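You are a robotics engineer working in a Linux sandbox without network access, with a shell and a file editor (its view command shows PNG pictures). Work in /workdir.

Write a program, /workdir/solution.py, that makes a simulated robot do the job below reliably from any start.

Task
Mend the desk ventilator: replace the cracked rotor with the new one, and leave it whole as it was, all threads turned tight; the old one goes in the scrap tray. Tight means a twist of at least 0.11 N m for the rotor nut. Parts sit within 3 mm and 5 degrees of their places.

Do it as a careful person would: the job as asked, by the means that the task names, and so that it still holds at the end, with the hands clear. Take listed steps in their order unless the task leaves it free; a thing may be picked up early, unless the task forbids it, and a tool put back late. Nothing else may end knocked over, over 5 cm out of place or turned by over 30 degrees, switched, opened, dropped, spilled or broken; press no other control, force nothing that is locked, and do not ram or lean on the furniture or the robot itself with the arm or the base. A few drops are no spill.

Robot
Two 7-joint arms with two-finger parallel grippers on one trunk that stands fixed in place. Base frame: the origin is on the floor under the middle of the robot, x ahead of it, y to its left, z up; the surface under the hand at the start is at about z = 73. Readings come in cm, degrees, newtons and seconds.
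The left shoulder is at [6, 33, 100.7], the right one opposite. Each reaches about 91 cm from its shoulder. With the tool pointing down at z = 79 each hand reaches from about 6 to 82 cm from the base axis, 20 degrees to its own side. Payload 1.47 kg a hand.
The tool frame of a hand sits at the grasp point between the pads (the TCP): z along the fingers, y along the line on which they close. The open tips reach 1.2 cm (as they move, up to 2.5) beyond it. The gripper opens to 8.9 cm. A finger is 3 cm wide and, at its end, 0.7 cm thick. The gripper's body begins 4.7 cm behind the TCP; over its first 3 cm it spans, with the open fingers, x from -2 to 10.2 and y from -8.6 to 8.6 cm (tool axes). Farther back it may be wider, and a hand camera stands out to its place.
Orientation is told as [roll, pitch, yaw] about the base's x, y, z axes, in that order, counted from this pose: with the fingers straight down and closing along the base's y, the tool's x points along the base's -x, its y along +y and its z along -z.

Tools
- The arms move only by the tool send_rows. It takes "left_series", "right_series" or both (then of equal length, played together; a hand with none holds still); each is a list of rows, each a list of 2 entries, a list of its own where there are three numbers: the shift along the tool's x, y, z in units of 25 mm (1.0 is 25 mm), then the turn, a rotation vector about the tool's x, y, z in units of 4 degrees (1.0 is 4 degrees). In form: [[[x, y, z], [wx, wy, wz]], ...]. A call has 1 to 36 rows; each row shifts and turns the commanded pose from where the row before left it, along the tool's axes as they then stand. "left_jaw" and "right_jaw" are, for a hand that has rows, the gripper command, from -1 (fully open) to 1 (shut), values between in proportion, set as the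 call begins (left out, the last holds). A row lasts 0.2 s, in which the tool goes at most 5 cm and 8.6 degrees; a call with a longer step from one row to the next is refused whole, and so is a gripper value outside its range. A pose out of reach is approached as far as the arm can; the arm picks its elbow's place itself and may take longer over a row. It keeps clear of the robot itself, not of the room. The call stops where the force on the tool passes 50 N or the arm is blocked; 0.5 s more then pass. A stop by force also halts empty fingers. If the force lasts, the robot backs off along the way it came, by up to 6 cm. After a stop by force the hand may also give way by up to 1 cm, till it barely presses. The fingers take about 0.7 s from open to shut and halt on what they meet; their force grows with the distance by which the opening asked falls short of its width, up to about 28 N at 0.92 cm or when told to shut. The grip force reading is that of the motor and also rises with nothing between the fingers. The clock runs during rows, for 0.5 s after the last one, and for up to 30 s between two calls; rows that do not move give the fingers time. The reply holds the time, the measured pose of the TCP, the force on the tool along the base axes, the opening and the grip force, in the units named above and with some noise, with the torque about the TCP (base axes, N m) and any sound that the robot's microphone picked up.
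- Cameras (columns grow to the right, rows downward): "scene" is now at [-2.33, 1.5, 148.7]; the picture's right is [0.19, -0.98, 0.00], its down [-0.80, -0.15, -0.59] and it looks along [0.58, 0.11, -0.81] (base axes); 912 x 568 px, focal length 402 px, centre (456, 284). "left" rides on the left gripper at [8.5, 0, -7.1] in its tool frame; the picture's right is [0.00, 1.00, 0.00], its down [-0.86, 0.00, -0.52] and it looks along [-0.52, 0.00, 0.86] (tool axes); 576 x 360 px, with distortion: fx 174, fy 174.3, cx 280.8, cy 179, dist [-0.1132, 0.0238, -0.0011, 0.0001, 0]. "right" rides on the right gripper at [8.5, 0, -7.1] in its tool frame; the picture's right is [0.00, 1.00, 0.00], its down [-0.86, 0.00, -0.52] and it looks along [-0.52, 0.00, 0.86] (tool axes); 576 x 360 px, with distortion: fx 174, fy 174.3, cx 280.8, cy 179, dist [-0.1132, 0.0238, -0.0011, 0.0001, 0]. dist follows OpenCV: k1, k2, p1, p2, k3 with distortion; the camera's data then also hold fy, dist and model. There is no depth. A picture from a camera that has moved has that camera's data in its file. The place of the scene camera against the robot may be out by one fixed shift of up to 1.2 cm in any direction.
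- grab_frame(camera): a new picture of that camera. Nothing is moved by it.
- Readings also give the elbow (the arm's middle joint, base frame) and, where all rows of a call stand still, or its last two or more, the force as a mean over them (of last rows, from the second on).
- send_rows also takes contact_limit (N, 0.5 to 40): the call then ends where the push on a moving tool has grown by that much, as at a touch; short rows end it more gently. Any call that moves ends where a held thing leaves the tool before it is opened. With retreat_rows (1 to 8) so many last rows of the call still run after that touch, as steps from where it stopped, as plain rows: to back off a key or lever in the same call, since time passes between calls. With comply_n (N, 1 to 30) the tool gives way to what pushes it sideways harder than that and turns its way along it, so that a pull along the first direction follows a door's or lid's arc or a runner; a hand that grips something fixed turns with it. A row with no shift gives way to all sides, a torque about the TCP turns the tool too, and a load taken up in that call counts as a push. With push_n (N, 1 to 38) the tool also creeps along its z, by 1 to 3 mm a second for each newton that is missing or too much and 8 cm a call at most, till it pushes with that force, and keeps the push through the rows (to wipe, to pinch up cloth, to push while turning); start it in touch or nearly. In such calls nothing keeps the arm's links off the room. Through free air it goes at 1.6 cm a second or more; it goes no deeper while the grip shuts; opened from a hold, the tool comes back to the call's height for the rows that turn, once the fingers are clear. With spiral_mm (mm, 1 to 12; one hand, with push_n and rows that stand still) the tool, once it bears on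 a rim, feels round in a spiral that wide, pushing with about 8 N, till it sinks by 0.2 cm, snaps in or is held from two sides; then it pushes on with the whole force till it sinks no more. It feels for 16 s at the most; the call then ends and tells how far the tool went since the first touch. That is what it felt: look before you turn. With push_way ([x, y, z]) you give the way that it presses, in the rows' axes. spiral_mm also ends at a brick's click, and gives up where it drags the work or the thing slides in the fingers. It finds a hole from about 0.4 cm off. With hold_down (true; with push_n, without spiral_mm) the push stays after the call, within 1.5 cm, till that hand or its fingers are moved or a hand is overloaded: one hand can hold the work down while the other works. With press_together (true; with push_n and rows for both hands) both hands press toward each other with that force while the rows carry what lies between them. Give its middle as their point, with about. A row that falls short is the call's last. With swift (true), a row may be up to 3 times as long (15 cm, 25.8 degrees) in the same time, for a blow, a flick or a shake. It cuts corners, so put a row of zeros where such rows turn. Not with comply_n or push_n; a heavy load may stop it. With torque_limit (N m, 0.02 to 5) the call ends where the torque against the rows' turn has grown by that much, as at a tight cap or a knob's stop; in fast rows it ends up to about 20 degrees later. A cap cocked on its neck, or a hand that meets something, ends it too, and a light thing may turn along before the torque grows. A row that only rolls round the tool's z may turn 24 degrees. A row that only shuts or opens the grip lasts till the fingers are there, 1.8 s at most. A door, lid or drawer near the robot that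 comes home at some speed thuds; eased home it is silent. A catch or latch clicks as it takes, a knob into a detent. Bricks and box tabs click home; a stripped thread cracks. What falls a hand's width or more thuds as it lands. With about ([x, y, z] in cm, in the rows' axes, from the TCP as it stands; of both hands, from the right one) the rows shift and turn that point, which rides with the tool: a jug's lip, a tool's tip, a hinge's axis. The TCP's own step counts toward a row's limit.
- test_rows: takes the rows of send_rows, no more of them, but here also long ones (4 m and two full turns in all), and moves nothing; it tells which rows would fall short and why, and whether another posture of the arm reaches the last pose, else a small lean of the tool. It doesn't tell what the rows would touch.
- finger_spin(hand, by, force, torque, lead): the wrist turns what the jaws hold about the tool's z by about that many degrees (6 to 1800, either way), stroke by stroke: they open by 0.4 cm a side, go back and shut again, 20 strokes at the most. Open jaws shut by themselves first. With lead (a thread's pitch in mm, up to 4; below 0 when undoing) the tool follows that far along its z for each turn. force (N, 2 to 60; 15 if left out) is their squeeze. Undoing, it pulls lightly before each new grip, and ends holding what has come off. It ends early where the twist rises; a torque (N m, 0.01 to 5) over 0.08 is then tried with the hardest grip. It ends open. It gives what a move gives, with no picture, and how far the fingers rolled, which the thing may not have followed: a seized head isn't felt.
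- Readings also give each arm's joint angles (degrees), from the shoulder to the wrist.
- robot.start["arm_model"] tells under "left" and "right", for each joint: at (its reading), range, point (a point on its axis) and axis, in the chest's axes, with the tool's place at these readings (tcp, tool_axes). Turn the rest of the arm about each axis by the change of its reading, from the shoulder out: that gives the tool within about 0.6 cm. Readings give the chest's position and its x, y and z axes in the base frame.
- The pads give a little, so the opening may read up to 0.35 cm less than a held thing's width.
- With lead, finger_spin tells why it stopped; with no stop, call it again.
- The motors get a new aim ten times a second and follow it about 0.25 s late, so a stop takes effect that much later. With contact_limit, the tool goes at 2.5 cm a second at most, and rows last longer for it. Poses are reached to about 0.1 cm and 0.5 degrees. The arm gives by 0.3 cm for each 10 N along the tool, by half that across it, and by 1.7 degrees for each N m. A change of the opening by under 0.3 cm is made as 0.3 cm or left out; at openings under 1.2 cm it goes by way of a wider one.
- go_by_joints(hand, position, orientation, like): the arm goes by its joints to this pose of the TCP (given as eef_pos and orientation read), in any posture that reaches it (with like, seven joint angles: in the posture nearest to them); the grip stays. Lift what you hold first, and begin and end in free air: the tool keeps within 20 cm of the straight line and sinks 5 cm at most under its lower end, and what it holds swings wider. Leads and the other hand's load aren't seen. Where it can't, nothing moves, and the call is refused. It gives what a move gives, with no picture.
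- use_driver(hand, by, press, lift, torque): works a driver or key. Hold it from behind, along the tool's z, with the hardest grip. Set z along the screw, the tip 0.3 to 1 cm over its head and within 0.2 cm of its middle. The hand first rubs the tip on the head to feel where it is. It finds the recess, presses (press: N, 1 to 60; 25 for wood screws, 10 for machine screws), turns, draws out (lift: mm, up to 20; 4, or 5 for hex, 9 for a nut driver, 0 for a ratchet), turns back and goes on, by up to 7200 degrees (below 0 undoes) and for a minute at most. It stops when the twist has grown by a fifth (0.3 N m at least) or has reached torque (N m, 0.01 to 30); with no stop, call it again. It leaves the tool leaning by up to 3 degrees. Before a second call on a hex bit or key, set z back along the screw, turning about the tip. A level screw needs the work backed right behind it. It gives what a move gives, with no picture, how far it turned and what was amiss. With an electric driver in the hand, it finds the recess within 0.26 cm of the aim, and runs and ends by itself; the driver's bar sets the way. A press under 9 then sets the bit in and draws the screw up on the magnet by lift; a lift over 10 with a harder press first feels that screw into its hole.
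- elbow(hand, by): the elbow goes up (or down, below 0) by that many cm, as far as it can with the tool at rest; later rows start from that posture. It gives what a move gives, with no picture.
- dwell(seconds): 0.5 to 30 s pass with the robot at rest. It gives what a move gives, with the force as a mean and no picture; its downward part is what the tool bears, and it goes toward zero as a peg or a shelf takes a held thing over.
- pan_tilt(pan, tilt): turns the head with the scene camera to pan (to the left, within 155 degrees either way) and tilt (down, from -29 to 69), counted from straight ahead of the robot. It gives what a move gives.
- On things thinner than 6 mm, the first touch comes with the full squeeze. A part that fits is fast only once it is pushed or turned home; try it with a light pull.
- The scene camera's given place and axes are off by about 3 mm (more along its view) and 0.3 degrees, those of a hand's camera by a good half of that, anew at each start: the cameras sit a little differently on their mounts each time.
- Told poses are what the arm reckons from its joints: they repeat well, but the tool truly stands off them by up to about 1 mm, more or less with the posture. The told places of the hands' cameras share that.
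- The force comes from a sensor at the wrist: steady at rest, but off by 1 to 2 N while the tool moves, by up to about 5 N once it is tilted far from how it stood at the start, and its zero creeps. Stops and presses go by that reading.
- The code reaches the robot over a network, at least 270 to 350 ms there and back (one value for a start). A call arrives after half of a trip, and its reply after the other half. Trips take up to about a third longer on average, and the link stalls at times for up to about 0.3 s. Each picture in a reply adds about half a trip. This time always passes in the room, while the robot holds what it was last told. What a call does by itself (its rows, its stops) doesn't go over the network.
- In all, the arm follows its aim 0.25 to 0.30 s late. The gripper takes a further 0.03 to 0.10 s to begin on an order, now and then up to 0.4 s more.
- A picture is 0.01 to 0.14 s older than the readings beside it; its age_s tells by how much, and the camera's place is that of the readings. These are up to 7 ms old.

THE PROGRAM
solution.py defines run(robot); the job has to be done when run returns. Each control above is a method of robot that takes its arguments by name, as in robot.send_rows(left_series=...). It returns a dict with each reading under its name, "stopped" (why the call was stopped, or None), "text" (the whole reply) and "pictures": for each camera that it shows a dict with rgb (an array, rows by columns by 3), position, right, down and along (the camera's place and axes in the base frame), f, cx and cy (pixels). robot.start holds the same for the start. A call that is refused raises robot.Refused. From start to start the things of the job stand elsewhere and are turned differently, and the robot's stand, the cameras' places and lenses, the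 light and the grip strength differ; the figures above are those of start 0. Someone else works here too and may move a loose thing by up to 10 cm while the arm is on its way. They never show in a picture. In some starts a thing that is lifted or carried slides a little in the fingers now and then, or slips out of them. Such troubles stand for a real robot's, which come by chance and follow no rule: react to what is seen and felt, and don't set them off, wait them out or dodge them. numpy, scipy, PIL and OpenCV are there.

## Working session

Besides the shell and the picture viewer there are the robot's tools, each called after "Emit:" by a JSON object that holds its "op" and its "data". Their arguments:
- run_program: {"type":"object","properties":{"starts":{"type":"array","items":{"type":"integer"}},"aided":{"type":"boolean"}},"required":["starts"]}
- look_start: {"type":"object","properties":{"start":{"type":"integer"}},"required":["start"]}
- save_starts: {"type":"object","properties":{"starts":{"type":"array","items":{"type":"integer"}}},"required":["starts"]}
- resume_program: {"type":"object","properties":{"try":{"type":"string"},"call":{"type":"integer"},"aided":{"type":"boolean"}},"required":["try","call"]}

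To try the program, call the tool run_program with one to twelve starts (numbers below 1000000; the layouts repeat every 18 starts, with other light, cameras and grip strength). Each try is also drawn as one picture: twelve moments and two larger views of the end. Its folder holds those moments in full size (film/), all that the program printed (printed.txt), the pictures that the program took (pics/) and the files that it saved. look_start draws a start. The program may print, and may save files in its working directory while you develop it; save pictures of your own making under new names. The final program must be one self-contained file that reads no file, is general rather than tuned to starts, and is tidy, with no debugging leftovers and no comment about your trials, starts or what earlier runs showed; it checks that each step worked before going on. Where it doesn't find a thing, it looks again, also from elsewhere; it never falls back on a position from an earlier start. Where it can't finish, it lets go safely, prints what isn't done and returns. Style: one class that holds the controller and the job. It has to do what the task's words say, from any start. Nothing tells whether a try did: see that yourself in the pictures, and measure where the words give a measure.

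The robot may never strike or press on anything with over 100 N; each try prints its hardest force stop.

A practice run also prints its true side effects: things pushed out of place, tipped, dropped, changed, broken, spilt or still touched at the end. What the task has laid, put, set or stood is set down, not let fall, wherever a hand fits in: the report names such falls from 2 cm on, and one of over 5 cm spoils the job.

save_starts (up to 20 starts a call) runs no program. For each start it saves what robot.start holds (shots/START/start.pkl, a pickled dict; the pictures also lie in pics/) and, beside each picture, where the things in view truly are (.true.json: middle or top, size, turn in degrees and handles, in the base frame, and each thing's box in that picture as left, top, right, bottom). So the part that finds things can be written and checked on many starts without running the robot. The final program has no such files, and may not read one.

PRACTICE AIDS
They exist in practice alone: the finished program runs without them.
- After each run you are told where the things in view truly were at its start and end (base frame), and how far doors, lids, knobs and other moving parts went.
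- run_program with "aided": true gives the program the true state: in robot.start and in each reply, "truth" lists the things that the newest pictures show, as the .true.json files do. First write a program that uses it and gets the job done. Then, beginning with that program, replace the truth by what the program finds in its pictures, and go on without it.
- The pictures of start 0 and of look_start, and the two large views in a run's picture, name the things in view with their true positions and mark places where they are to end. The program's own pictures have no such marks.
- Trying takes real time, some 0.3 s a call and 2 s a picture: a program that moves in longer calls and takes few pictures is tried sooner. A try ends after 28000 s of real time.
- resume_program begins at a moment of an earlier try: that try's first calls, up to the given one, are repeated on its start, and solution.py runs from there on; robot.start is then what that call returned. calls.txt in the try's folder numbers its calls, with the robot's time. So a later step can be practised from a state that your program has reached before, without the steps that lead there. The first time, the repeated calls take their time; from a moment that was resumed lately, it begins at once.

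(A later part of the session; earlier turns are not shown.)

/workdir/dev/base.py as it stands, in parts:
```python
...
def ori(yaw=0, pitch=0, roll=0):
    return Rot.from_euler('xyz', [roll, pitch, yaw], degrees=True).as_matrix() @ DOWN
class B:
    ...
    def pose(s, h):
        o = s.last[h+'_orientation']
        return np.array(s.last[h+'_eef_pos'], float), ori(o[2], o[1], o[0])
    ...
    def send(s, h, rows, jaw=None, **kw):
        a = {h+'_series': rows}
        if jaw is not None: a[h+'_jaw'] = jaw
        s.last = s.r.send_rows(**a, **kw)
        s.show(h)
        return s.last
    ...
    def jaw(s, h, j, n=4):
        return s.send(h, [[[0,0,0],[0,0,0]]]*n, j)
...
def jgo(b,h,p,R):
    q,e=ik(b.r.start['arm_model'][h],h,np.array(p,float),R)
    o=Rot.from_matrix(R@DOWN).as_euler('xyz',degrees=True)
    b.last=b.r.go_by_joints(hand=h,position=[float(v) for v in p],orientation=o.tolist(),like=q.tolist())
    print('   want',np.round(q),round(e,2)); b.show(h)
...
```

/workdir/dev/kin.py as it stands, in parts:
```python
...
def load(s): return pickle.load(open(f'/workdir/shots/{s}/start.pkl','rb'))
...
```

Emit:
{"op": "resume_program", "data": {"try": "runs/016_start0", "call": 392, "aided": true}}

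```text
start 0: the program ran to its end; ended at 1136 s after 29 calls; force stops 0; side effects: none; picture: runs/017_start0/film.png
truly, at the start (base frame, cm): new rotor middle [38.2, 9.9, 74.4], turned 17.0 degrees; front guard middle [59.0, -2.0, 87.9], turned -90.0 degrees; rotor nut middle [59.0, -2.0, 86.0], turned -90.0 degrees; guard clip middle [59.0, 8.8, 87.2], turned -90.0 degrees; guard clip middle [59.0, -12.8, 87.2], turned -90.0 degrees; cracked rotor middle [59.0, -2.6, 83.6], turned -90.0 degrees; scrap top [71.0, 25.2, 73.4], turned -70.0 degrees; herring can middle [53.7, -26.3, 77.8], turned -56.0 degrees; desk ventilator middle [59.0, -2.0, 80.1], turned -90.0 degrees
truly, at the end (base frame, cm): new rotor middle [59.5, -1.7, 83.6], turned 23.0 degrees; front guard middle [35.9, -10.1, 75.4], turned -90.0 degrees; rotor nut middle [58.9, -1.9, 86.1], turned -152.0 degrees; guard clip middle [29.9, 22.0, 74.0], turned -90.0 degrees; guard clip middle [36.1, -27.9, 74.0], turned -90.0 degrees; cracked rotor middle [71.0, 24.6, 74.8], turned -91.0 degrees; scrap top [71.0, 25.2, 73.4], turned -70.0 degrees; desk ventilator middle [58.9, -1.9, 80.1], turned -99.0 degrees; herring can middle [53.7, -26.3, 77.8], turned -56.0 degrees; tomato paste can middle [62.0, -26.3, 77.8], turned -100.0 degrees; tomato paste can middle [53.7, -34.6, 77.8], turned -73.0 degrees; herring can middle [70.3, -26.3, 77.8], turned -140.0 degrees; tomato paste can middle [62.0, -34.6, 77.8], turned -88.0 degrees; leaflet middle [86.3, -16.3, 86.3], turned -92.0 degrees; card tray middle [62.0, -30.5, 74.7], turned -90.0 degrees; scrap tray middle [71.0, 25.2, 74.4], turned -70.0 degrees
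seated
t=957.7 l p=[58.92,-1.99,86.15] o=[0.1,0.2,-135.1] F=[0.3,0.2,0.2] T=[-0.06,0.04,-0.02] gap=4.53 gf=0.3 J=[35,38,-2,81,1,61,78]
     * new rotor [59.4, -1.7, 83.6] 30.0 1 [82.1, 85.1]
nutgrip
t=969.4 l p=[26.01,1.91,75.95] o=[0.2,0.0,-135.1] F=[0.1,0.3,0.0] T=[-0.05,0.02,-0.01] gap=2.88 gf=28.3 J=[45,7,11,150,-4,23,105]
     * rotor nut [26.0, 2.0, 74.0] -150.0 0 [73.0, 75.0]
over
t=980.9 l p=[58.83,-1.92,90.01] o=[0.0,-0.1,-135.1] F=[0.2,0.1,-0.3] T=[-0.04,0.02,-0.02] gap=2.88 gf=28.0 J=[34,36,0,78,0,66,78]
     * rotor nut [58.8, -2.0, 88.3] -150.0 0 [87.3, 89.3]
on
t=984.5 l p=[58.86,-1.94,88.32] o=[0.1,0.3,-134.7] F=[0.5,-0.1,0.2] T=[-0.03,0.05,-0.02] gap=2.88 gf=28.4 J=[34,36,-1,80,0,64,79]
    ["stopped in row 11 (left hand): the force on the tool changed by as much as was asked; the commanded pose now lies on the row's line, as far along as the tool got"]
     * rotor nut [58.8, -2.0, 86.6] -150.0 0 [85.6, 87.7]
{'by': 1800, 'lead': 1.0, 'force': 20, 'torque': 0.16}
t=1050.0 l p=[58.89,-1.94,87.97] o=[-0.2,-0.5,-35.2] F=[0.0,0.1,-0.1] T=[-0.04,-0.01,-0.01] gap=4.44 gf=0.0 J=[5,44,41,80,-29,67,-166]
    ['fingers rolled: 1160.0', 'strokes: 7']
     * new rotor [59.4, -1.7, 83.6] 30.0 0 [82.2, 85.0]
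     * rotor nut [58.8, -2.0, 86.3] 130.0 0 [85.3, 87.3]
     * desk ventilator [58.8, -2.0, 80.1] -91.0 0 [73.0, 87.3]
{'by': 1800, 'lead': 1.0, 'force': 20, 'torque': 0.16}
t=1111.2 l p=[58.89,-1.96,87.8] o=[0.5,0.0,-25.3] F=[0.2,0.1,0.0] T=[-0.04,0.03,-0.02] gap=4.44 gf=0.0 J=[7,43,39,79,-28,68,-156]
    ['fingers rolled: 890.0', 'strokes: 6']
     * new rotor [59.4, -1.7, 83.6] 30.0 0 [82.2, 85.0]
     * rotor nut [58.8, -1.9, 86.1] -40.0 0 [85.1, 87.1]
     * desk ventilator [58.8, -1.9, 80.1] -91.0 0 [73.0, 87.3]
{'by': 1800, 'lead': 1.0, 'force': 20, 'torque': 0.16}
t=1135.4 l p=[58.85,-1.99,87.8] o=[-0.1,-0.4,43.1] F=[0.2,0.3,0.1] T=[-0.06,0.03,-0.03] gap=4.44 gf=0.0 J=[14,40,27,80,-19,65,-93]
    ['fingers rolled: 84.0', 'strokes: 3', 'stopped: the twist at the wrist rose to the torque asked for']
     * new rotor [59.5, -1.7, 83.6] 23.0 0 [82.2, 85.0]
     * rotor nut [58.9, -1.9, 86.1] -152.0 0 [85.1, 87.1]
     * desk ventilator [58.9, -1.9, 80.1] -99.0 0 [73.0, 87.3]
```

```bash
cd /workdir; tail -8 runs/017_start0/calls.txt; cat > dev/e15.py <<'EOF'
def run(robot):
    b = B(robot); Zv=np.array([0,0,1.])
    sh=b.show; b.show=lambda h:None
    def info(tag):
        r=robot.grab_frame(camera='left'); L=b.last
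        print(tag,L['left_orientation'][2],L['left_force'],L['left_wrist_torque'],L['left_finger_gap'],[(t['centre'][2],t['yaw']) for t in r['truth'] if t['name'] in('rotor nut','desk ventilator')], (L['stopped'] or '')[28:70])
    p,R=b.pose('left')
    jgo(b,'left',p,ori(260))
    b.send('left',[Z]*4); info('free')
    b.jaw('left',1,1);b.send('left',[Z]*4); info('grip')
    for i in range(34):
        b.send('left',[[[0,0,0],[0,0,0.5]]]*2+[Z]*3); info(i)
EOF
cat dev/base.py dev/e15.py > solution.py
```

```text
414 984.5 s send_rows
415 984.8 s grab_frame
416 1050.0 s finger_spin
417 1050.4 s grab_frame
418 1111.2 s finger_spin
419 1111.6 s grab_frame
420 1135.4 s finger_spin
421 1135.7 s grab_frame
```

Emit:
{"op": "resume_program", "data": {"try": "runs/017_start0", "call": 419, "aided": true}}

```text
start 0: the program ran to its end; ended at 1208 s after 74 calls; force stops 0; side effects: cf nut is still touched; picture: runs/018_start0/film.png
truly, at the start (base frame, cm): new rotor middle [38.2, 9.9, 74.4], turned 17.0 degrees; front guard middle [59.0, -2.0, 87.9], turned -90.0 degrees; rotor nut middle [59.0, -2.0, 86.0], turned -90.0 degrees; guard clip middle [59.0, 8.8, 87.2], turned -90.0 degrees; guard clip middle [59.0, -12.8, 87.2], turned -90.0 degrees; cracked rotor middle [59.0, -2.6, 83.6], turned -90.0 degrees; scrap top [71.0, 25.2, 73.4], turned -70.0 degrees; herring can middle [53.7, -26.3, 77.8], turned -56.0 degrees; desk ventilator middle [59.0, -2.0, 80.1], turned -90.0 degrees
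truly, at the end (base frame, cm): new rotor middle [58.4, -1.4, 83.6], turned 120.0 degrees; front guard middle [35.9, -10.1, 75.4], turned -90.0 degrees; rotor nut middle [58.8, -1.9, 86.0], turned -160.0 degrees; guard clip middle [29.9, 22.0, 74.0], turned -90.0 degrees; guard clip middle [36.1, -27.9, 74.0], turned -90.0 degrees; cracked rotor middle [71.0, 24.6, 74.8], turned -91.0 degrees; scrap top [71.0, 25.2, 73.4], turned -70.0 degrees; desk ventilator middle [58.8, -1.9, 80.1], turned -100.0 degrees; herring can middle [53.7, -26.3, 77.8], turned -56.0 degrees; tomato paste can middle [62.0, -26.3, 77.8], turned -100.0 degrees; tomato paste can middle [53.7, -34.6, 77.8], turned -73.0 degrees; herring can middle [70.3, -26.3, 77.8], turned -140.0 degrees; tomato paste can middle [62.0, -34.6, 77.8], turned -88.0 degrees; leaflet middle [86.3, -16.3, 86.3], turned -92.0 degrees; card tray middle [62.0, -30.5, 74.7], turned -90.0 degrees; scrap tray middle [71.0, 25.2, 74.4], turned -70.0 degrees
 0.1] [-0.07, 0.06, 0.0] 2.99 [(86.1, -60.0), (80.1, -91.0)] 
5 -123.9 [0.4, 0.3, -0.1] [-0.07, 0.05, -0.01] 2.99 [(86.1, -64.0), (80.1, -91.0)] 
6 -128.0 [0.0, -0.1, 0.0] [-0.04, 0.03, -0.01] 2.99 [(86.1, -68.0), (80.1, -91.0)] 
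7 -132.0 [0.3, 0.4, 0.0] [-0.05, 0.02, -0.01] 2.99 [(86.1, -72.0), (80.1, -91.0)] 
8 -135.8 [0.3, 0.4, 0.0] [-0.05, 0.03, -0.02] 2.99 [(86.1, -76.0), (80.1, -91.0)] 
9 -139.8 [0.0, -0.2, -0.2] [-0.02, 0.03, -0.03] 2.99 [(86.1, -80.0), (80.1, -91.0)] 
10 -143.8 [0.2, 0.2, 0.0] [-0.04, 0.02, -0.02] 2.99 [(86.1, -84.0), (80.1, -91.0)] 
11 -147.7 [0.3, 0.3, -0.1] [-0.05, 0.03, -0.02] 2.99 [(86.1, -88.0), (80.1, -91.0)] 
12 -152.0 [0.3, 0.3, -0.2] [-0.04, 0.03, -0.02] 2.99 [(86.1, -92.0), (80.1, -91.0)] 
13 -155.9 [0.0, 0.0, 0.0] [-0.07, 0.02, -0.01] 2.99 [(86.1, -96.0), (80.1, -91.0)] 
14 -159.8 [0.2, 0.3, -0.1] [-0.07, 0.04, -0.02] 2.99 [(86.1, -100.0), (80.1, -91.0)] 
15 -164.0 [0.4, 0.4, -0.2] [-0.06, 0.04, -0.02] 2.99 [(86.1, -104.0), (80.1, -91.0)] 
16 -167.8 [0.1, 0.2, 0.0] [-0.06, 0.02, -0.02] 2.99 [(86.1, -108.0), (80.1, -91.0)] 
17 -171.8 [0.3, 0.2, 0.0] [-0.06, 0.05, -0.03] 2.99 [(86.1, -112.0), (80.1, -91.0)] 
18 -176.0 [0.3, 0.3, 0.0] [-0.07, 0.05, -0.01] 2.99 [(86.1, -117.0), (80.1, -91.0)] 
19 -180.0 [0.3, 0.4, 0.0] [-0.06, 0.04, -0.01] 2.99 [(86.1, -120.0), (80.1, -91.0)] 
20 176.1 [0.2, 0.4, 0.2] [-0.05, 0.03, 0.01] 2.99 [(86.1, -124.0), (80.1, -91.0)] 
21 172.1 [0.1, 0.2, 0.1] [-0.08, 0.05, 0.04] 2.99 [(86.1, -128.0), (80.1, -91.0)] 
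22 168.1 [-0.1, 0.4, 0.0] [-0.08, 0.0, 0.07] 2.99 [(86.1, -132.0), (80.1, -91.0)] 
23 164.2 [0.2, 0.3, 0.0] [-0.05, 0.01, 0.1] 2.99 [(86.1, -136.0), (80.1, -91.0)] 
24 160.4 [0.1, 0.1, -0.1] [-0.08, 0.04, 0.12] 2.99 [(86.1, -140.0), (80.1, -91.0)] 
25 156.5 [0.3, 0.3, -0.1] [-0.08, 0.05, 0.14] 2.99 [(86.1, -144.0), (80.1, -91.0)] 
26 152.3 [0.1, 0.4, 0.0] [-0.09, 0.03, 0.17] 2.99 [(86.1, -148.0), (80.1, -91.0)] 
27 148.6 [0.3, -0.3, 0.0] [-0.04, 0.01, 0.3] 2.99 [(86.0, -151.0), (80.1, -91.0)] 
28 144.7 [0.0, 0.3, 0.0] [-0.07, 0.05, 0.22] 2.99 [(86.0, -151.0), (80.1, -91.0)] 
29 140.4 [0.4, -0.2, 0.0] [-0.01, 0.01, 0.12] 2.97 [(86.0, -151.0), (80.1, -91.0)] 
30 136.4 [-0.1, 0.0, 0.0] [-0.02, 0.0, 0.13] 2.92 [(86.0, -151.0), (80.1, -91.0)] 
31 132.4 [-0.1, 0.8, 0.0] [-0.05, 0.01, 0.21] 2.88 [(86.0, -153.0), (80.1, -93.0)] 
32 128.3 [-0.2, 0.7, -0.1] [-0.07, 0.02, 0.27] 2.88 [(86.0, -156.0), (80.1, -96.0)] 
33 124.4 [-0.7, 0.4, -0.2] [-0.06, 0.03, 0.2] 2.92 [(86.0, -160.0), (80.1, -100.0)]
```

```bash
cd /workdir && ls && ls dev runs && cat dev/base.py && cat dev/kin.py && cat dev/mont.py && cat dev/last.sh
```

```text
dev
pics
runs
shots
solution.py
start0
dev:
base.py
e1.py
e10.py
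e11.py
e12.py
e13.py
e14.py
e15.py
e2.py
e3.py
e4.py
e5.py
e6.py
e7.py
e8.py
e9.py
kin.py
last.sh
mont.py

runs:
002_start1
003_start0
004_start0
005_start0
006_start0
007_start0
008_start0
009_start0
010_start0
011_start0
012_start0
013_start0
014_start0
015_start0
016_start0
017_start0
018_start0
import numpy as np, cv2, pickle, json
from scipy.spatial.transform import Rotation as Rot
DOWN = np.diag([-1.0, 1.0, -1.0])
def ori(yaw=0, pitch=0, roll=0):
    return Rot.from_euler('xyz', [roll, pitch, yaw], degrees=True).as_matrix() @ DOWN
class B:
    def __init__(s, robot):
        s.r = robot; s.last = robot.start; s.n = 0
    def pose(s, h):
        o = s.last[h+'_orientation']
        return np.array(s.last[h+'_eef_pos'], float), ori(o[2], o[1], o[0])
    def rows(s, h, p, R=None, step=3.0, turn=7.0):
        p0, R0 = s.pose(h)
        if R is None: R = R0
        rv = Rot.from_matrix(R0.T @ R).as_rotvec()
        d = np.array(p, float) - p0
        n = int(max(1, np.ceil(np.linalg.norm(d)/step), np.ceil(np.degrees(np.linalg.norm(rv))/turn)))
        out = []
        for i in range(n):
            Ri = R0 @ Rot.from_rotvec(rv*i/n).as_matrix()
            out.append([(Ri.T @ d / n / 2.5).tolist(), (np.degrees(rv)/n/4).tolist()])
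        return out
    def send(s, h, rows, jaw=None, **kw):
        a = {h+'_series': rows}
        if jaw is not None: a[h+'_jaw'] = jaw
        s.last = s.r.send_rows(**a, **kw)
        s.show(h)
        return s.last
    def show(s, h):
        L = s.last
        print(f"t={L['t']} {h[0]} p={L[h+'_eef_pos']} o={L[h+'_orientation']} F={L[h+'_force']} T={L[h+'_wrist_torque']} gap={L[h+'_finger_gap']} gf={L[h+'_grip_force']} J={[round(j) for j in L[h+'_joint angles']]}".replace(', ',','))
        extra=[l for l in L['text'].split('\n') if not l.startswith(('t:','left_','right_','chest','head','left joints','right joints','stops so'))]
        if extra: print('   ', extra)
    def go(s, h, p, R=None, jaw=None, step=3.0, **kw):
        rows = s.rows(h, p, R, step)
        while rows:
            s.send(h, rows[:36], jaw, **kw); rows = rows[36:]
            if s.last['stopped']: break
        return s.last
    def jaw(s, h, j, n=4):
        return s.send(h, [[[0,0,0],[0,0,0]]]*n, j)
    def snap(s, cam, name=None):
        r = s.r.grab_frame(camera=cam)
        pic = r['pictures'][cam]
        s.n += 1
        name = name or f'{s.n:02d}'
        cv2.imwrite(f'v_{name}.png', pic['rgb'][..., ::-1])
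        pickle.dump((pic, {k:v for k,v in s.last.items() if k!='pictures'}, r.get('truth')), open(f'v_{name}.pkl', 'wb'))
        return pic
    def truth(s, src=None):
        return (src or s.last).get('truth')
Z=[[0,0,0],[0,0,0]]
def dz(cm, n=1): return [[[0,0,-cm/2.5/n],[0,0,0]]]*n
def J(gap): return 1-gap/4.44
def tr(r, *names):
    for t in r.get('truth') or []:
        if any(n in t['name'] for n in names): print('     *', t['name'], t.get('centre'), t.get('yaw'), t.get('tilt'), t.get('foot_top_z'))
def look(b, name, *names, cam='scene'):
    r = b.r.grab_frame(camera=cam); pic=r['pictures'][cam]
    cv2.imwrite(f'v_{name}.png', pic['rgb'][..., ::-1])
    pickle.dump((pic, {k:v for k,v in b.last.items() if k!='pictures'}, r.get('truth')), open(f'v_{name}.pkl', 'wb'))
    tr(r,*names)
def lean(yaw, tilt, az):
    a=np.radians(az)
    return Rot.from_rotvec(np.radians(tilt)*np.array([-np.sin(a),np.cos(a),0])).as_matrix() @ ori(yaw)
def roll(b,h,deg):
    n=int(np.ceil(abs(deg)/20)); b.send(h,[[[0,0,0],[0,0,-deg/n/4]]]*n)
def T(r,name):
    return [np.array(t['centre']) for t in r['truth'] if t['name']==name]
def hold(b,h,c,N=30):
    s=1 if h=='left' else -1
    R=lean(10*s,25,110*s)
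    tip=np.array([c[0],c[1],90.4])
    p=tip-R[:,2]*2.5
    b.go(h,p+[0,0,6],R,jaw=1)
    b.go(h,p+[0,0,1.0],R)
    b.go(h,p+[0,0,-0.6],R,contact_limit=3,step=0.2)
    b.send(h,[Z]*5,push_n=N,push_way=(R.T@[0,0,-1]).tolist(),hold_down=True)
def wz(b,h,cm,n=1):
    R=b.pose(h)[1]; return [[(R.T@[0,0,cm/2.5/n]).tolist(),[0,0,0]]]*n
from scipy.optimize import least_squares
def fk(m,q):
    R=np.eye(3); t=np.array([0,0,100.7]); pts=[]
    for a,p,d in zip(m['axis'],m['point'],np.radians(np.array(q)-m['at'])):
        a=np.array(a); p=np.array(p)
        pts.append(R@p+t)
        Q=Rot.from_rotvec(a*d).as_matrix()
        t=t+R@(p-Q@p); R=R@Q
    return np.array(pts), R@m['tcp']+t, R@np.array(m['tool_axes']).T
def ik(m,h,p,R):
    s=1 if h=='left' else -1
    az=-s*np.degrees(np.arctan2(p[1]-33*s,p[0]-6))
    yaw=np.degrees(np.arctan2(-R[1,0],-R[0,0]))
    j7=(az+s*yaw)%360-180
    lo,hi=np.array(m['range']).T; lo=lo+3; hi=hi-3; lo[3]=30
    def f(q):
        _,t,Q=fk(m,q)
        return np.r_[t-p,20*Rot.from_matrix(Q@R.T).as_rotvec(),0.01*q[2]]
    r=least_squares(f,np.clip([az,15,0,95,0,65,j7],lo+1,hi-1),bounds=(lo,hi))
    return r.x, np.linalg.norm(r.fun[:6])
def jgo(b,h,p,R):
    q,e=ik(b.r.start['arm_model'][h],h,np.array(p,float),R)
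    o=Rot.from_matrix(R@DOWN).as_euler('xyz',degrees=True)
    b.last=b.r.go_by_joints(hand=h,position=[float(v) for v in p],orientation=o.tolist(),like=q.tolist())
    print('   want',np.round(q),round(e,2)); b.show(h)
def setdown(b,h,p,R,gap=4.5):
    b.go(h,[p[0],p[1],p[2]+1],R)
    b.go(h,[p[0],p[1],p[2]-0.6],R,contact_limit=3,step=0.2)
    b.jaw(h,J(gap),2)
def spin(b,**k):
    b.last=b.r.finger_spin(hand='left',**k); print(k); b.show('left')
def fine(b,h,p,R):
    b.go(h,p,R)
    for i in range(3):
        q=b.pose(h)[0]
        if np.linalg.norm((q-p)[:2])<0.04: break
        b.go(h,p,R)
import pickle, numpy as np, cv2
from scipy.spatial.transform import Rotation as Rot
def load(s): return pickle.load(open(f'/workdir/shots/{s}/start.pkl','rb'))
def ray(p,u,v):
    if 'dist' in p:
        K=np.array([[p['f'],0,p['cx']],[0,p['fy'],p['cy']],[0,0,1]])
        x,y=cv2.undistortPoints(np.array([[[u,v]]],float),K,np.array(p['dist']))[0,0]
    else: x,y=(u-p['cx'])/p['f'],(v-p['cy'])/p['f']
    return x*p['right']+y*p['down']+p['along']
def onz(p,u,v,z):
    d=ray(p,u,v); return p['position']+d*(z-p['position'][2])/d[2]
def fk(m,q):
    R=np.eye(3); t=np.array([0,0,100.7]); pts=[]; axs=[]
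    for a,p,d in zip(m['axis'],m['point'],np.radians(np.array(q)-m['at'])):
        a=np.array(a); p=np.array(p)
        pts.append(R@p+t); axs.append(R@a)
        Q=Rot.from_rotvec(a*d).as_matrix()
        t=t+R@(p-Q@p); R=R@Q
    return np.array(pts), np.array(axs), R@m['tcp']+t, R@np.array(m['tool_axes']).T
if __name__=='__main__':
    np.set_printoptions(precision=1,suppress=True)
    d=load(0); p=d['pictures']['scene']
    for uv in [(243,385),(300,272),(330,215),(470,155),(600,465)]: print(uv,onz(p,*uv,73))
    m=d['arm_model']['left']
    for q in [m['at'],[14,-42,2,145,1,77,69],[8,-42,7,145,4,77,102],[-29.7,71.5,100.4,87.4,-72.3,100.4,-174.8],[-22.1,103.0,131.0,102.1,-96.3,133.0,-128.5]]:
        P,A,t,R=fk(m,q); print(q,'\n p3',P[2],'elbow',P[3],A[3],'wrist',P[4],A[5],'tcp',t)
    for s in range(18):
        d=load(s); print(s,d['left_eef_pos'],d['left_joint angles'],d['left_elbow'],d['right_eef_pos'],d['right_joint angles'],d['head pan, tilt'],d['pictures']['scene']['f'])
import sys, cv2, numpy as np
# mont.py out cols scale file[:x0,y0,x1,y1[:rot]] ...
out, cols, sc = sys.argv[1], int(sys.argv[2]), float(sys.argv[3])
ims=[]
for a in sys.argv[4:]:
    p=a.split(':'); im=cv2.imread(p[0])
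    if im is None: print('missing',p[0]); continue
    if len(p)>1 and p[1]:
        x0,y0,x1,y1=map(int,p[1].split(',')); im=im[y0:y1,x0:x1]
    if len(p)>2: im=im[::-1,::-1]
    im=cv2.resize(im,None,fx=sc,fy=sc,interpolation=cv2.INTER_CUBIC if sc>=1 else cv2.INTER_AREA)
    cv2.putText(im,'/'.join(p[0].split('/')[-2:])[-34:],(2,12),0,0.4,(0,255,255),1)
    ims.append(im)
H=max(i.shape[0] for i in ims); W=max(i.shape[1] for i in ims)
M=np.zeros((H*((len(ims)+cols-1)//cols),W*cols,3),np.uint8)
for k,i in enumerate(ims): M[(k//cols)*H:(k//cols)*H+i.shape[0],(k%cols)*W:(k%cols)*W+i.shape[1]]=i
cv2.imwrite(out,M)
#!/bin/bash
R=$(ls -d /workdir/runs/* | tail -1); echo $R; tail -1 $R/calls.txt
sed 's/.."stopped in row.*asked.*/TOUCH/' $R/printed.txt | cut -c1-${1:-200}
```

View /workdir/start0/pics/000_scene.png

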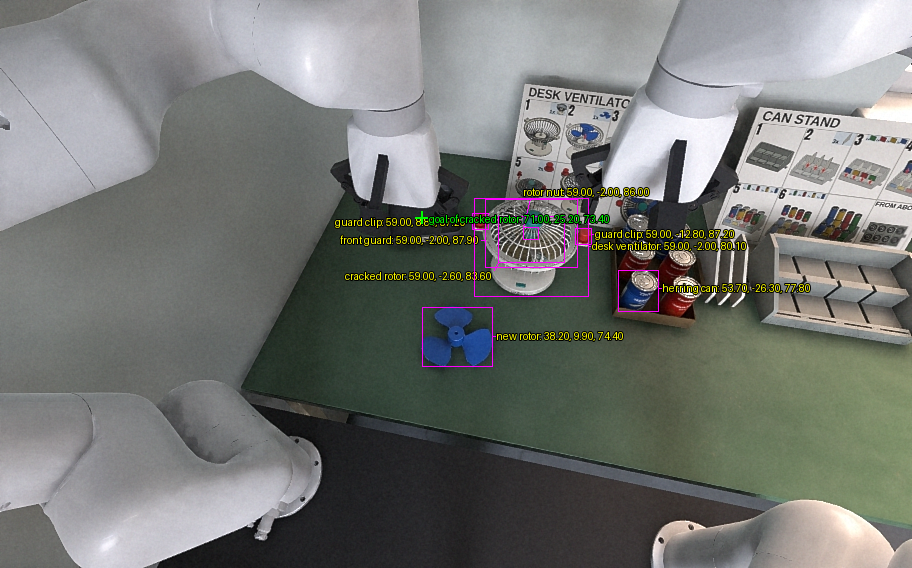

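```bash
cd /workdir && ls /tmp/m*.png; python3 - <<'E'
import json
for s in range(18):
    T=json.load(open(f'shots/{s}/pics/000_scene.true.json'))['things']
    d={}
    for cam in ('scene','left','right'):
        for t in json.load(open(f'shots/{s}/pics/000_{cam}.true.json'))['things']:
            d.setdefault(t['name'],t)
    print(s, [(k[:9],v.get('centre') or v.get('top'),v.get('yaw')) for k,v in d.items() if k in('desk ventilator','new rotor','scrap tray','cracked rotor')], [k for k in d if k not in ('desk ventilator','new rotor','scrap tray','cracked rotor','guard clip','front guard','rotor nut')])
E
ls runs/004_start0 runs/006_start0 runs/009_start0 runs/012_start0 runs/013_start0 | head -120
```

```text
/tmp/m0.png
/tmp/m1.png
/tmp/m2.png
0 [('new rotor', [38.2, 9.9, 74.4], 17.0), ('cracked r', [59.0, -2.6, 83.6], -90.0), ('desk vent', [59.0, -2.0, 80.1], -90.0)] ['scrap', 'herring can']
1 [('new rotor', [37.4, 9.7, 74.4], -137.0), ('cracked r', [59.0, -2.6, 83.6], -90.0), ('desk vent', [59.0, -2.0, 80.1], -90.0)] ['scrap', 'herring can', 'tomato paste can', 'card tray', 'divider']
2 [('new rotor', [48.3, 21.4, 74.4], 82.0), ('cracked r', [59.0, -2.6, 83.6], -90.0), ('desk vent', [59.0, -2.0, 80.1], -90.0)] ['scrap', 'herring can', 'tomato paste can']
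3 [('new rotor', [52.4, 27.3, 74.4], 64.0), ('cracked r', [59.0, -2.6, 83.6], -90.0), ('desk vent', [59.0, -2.0, 80.1], -90.0)] ['scrap', 'herring can', 'tomato paste can', 'card tray', 'divider']
4 [('new rotor', [49.2, 34.8, 74.4], -109.0), ('cracked r', [59.0, 2.4, 83.6], -90.0), ('desk vent', [59.0, 3.0, 80.1], -90.0)] ['scrap', 'herring can', 'tomato paste can', 'card tray']
5 [('new rotor', [45.0, 24.8, 74.4], 135.0), ('cracked r', [59.0, -2.6, 83.6], -90.0), ('desk vent', [59.0, -2.0, 80.1], -90.0), ('scrap tra', [70.4, 24.4, 74.4], -96.0)] ['scrap', 'herring can', 'tomato paste can']
6 [('new rotor', [42.9, 29.5, 74.4], 46.0), ('cracked r', [64.0, 2.4, 83.6], -90.0), ('desk vent', [64.0, 3.0, 80.1], -90.0)] ['scrap', 'herring can', 'tomato paste can']
7 [('new rotor', [41.8, 26.5, 74.4], 166.0), ('cracked r', [64.0, 7.4, 83.6], -90.0), ('desk vent', [64.0, 8.0, 80.1], -90.0)] ['scrap', 'herring can', 'tomato paste can']
8 [('new rotor', [40.2, 23.8, 74.4], 19.0), ('cracked r', [59.0, -2.6, 83.6], -90.0)] ['scrap', 'herring can']
9 [('new rotor', [56.9, 29.5, 74.4], -8.0), ('cracked r', [59.0, -2.6, 83.6], -90.0), ('desk vent', [59.0, -2.0, 80.1], -90.0)] ['scrap', 'herring can', 'tomato paste can', 'card tray']
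10 [('new rotor', [43.1, 22.6, 74.4], -81.0), ('cracked r', [59.0, -2.6, 83.6], -90.0), ('desk vent', [59.0, -2.0, 80.1], -90.0)] ['scrap', 'herring can', 'tomato paste can']
11 [('new rotor', [48.0, 29.6, 74.4], 60.0), ('cracked r', [59.0, -2.6, 83.6], -90.0), ('desk vent', [59.0, -2.0, 80.1], -90.0)] ['scrap', 'herring can', 'tomato paste can']
12 [('new rotor', [42.3, 27.2, 74.4], 111.0), ('cracked r', [59.0, -2.6, 83.6], -90.0), ('desk vent', [59.0, -2.0, 80.1], -90.0)] ['scrap', 'herring can', 'tomato paste can', 'card tray', 'divider']
13 [('new rotor', [57.9, 25.9, 74.4], -1.0), ('cracked r', [59.0, 2.4, 83.6], -90.0), ('desk vent', [59.0, 3.0, 80.1], -90.0)] ['scrap', 'herring can']
14 [('new rotor', [53.9, 22.8, 74.4], -104.0), ('cracked r', [64.0, -2.6, 83.6], -90.0), ('desk vent', [64.0, -2.0, 80.1], -90.0)] ['scrap', 'herring can', 'tomato paste can']
15 [('new rotor', [44.1, 31.6, 74.4], 14.0), ('cracked r', [64.0, 2.4, 83.6], -90.0), ('desk vent', [64.0, 3.0, 80.1], -90.0)] ['scrap', 'herring can', 'tomato paste can']
16 [('new rotor', [38.7, 17.5, 74.4], 100.0), ('cracked r', [59.0, -2.6, 83.6], -90.0), ('desk vent', [59.0, -2.0, 80.1], -90.0)] ['scrap', 'herring can', 'tomato paste can', 'card tray', 'divider']
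17 [('new rotor', [50.9, 24.4, 74.4], -18.0), ('cracked r', [59.0, -2.6, 83.6], -90.0), ('desk vent', [59.0, -2.0, 80.1], -90.0)] ['scrap', 'herring can', 'tomato paste can', 'card tray', 'divider']
runs/004_start0:
calls.txt
film
film.png
pics
printed.txt
solution.py
v_clip1.pkl
v_clip1.png
v_clip2.pkl
v_clip2.png
v_fing.pkl
v_fing.png
v_rotor1.pkl
v_rotor1.png
v_rotor2.pkl
v_rotor2.png
v_rotor3.pkl
v_rotor3.png
v_tray.pkl
v_tray.png

runs/006_start0:
calls.txt
film
film.png
pics
printed.txt
solution.py
v_g0.pkl
v_g0.png
v_g00.pkl
v_g00.png
v_g1.pkl
v_g1.png
v_g2.pkl
v_g2.png
v_p11.pkl
v_p11.png
v_p2.pkl
v_p2.png
v_p5.pkl
v_p5.png
v_p8.pkl
v_p8.png

runs/009_start0:
calls.txt
film
film.png
pics
printed.txt
solution.py
v_bleft.pkl
v_bleft.png
v_bright.pkl
v_bright.png
v_c.pkl
v_c.png
v_d.pkl
v_d.png
v_e.pkl
v_e.png
v_f.pkl
v_f.png
v_g.pkl
v_g.png

runs/012_start0:
calls.txt
film
film.png
pics
printed.txt
solution.py
v_a.pkl
v_a.png
v_a0.pkl
v_a0.png
v_b.pkl
v_b.png
v_c.pkl
v_c.png
v_d.pkl
v_d.png
v_e.pkl
v_e.png
v_f.pkl
v_f.png

runs/013_start0:
calls.txt
film
film.png
pics
printed.txt
solution.py
v_a.pkl
v_a.png
v_b.pkl
v_b.png
v_c.pkl
v_c.png
```

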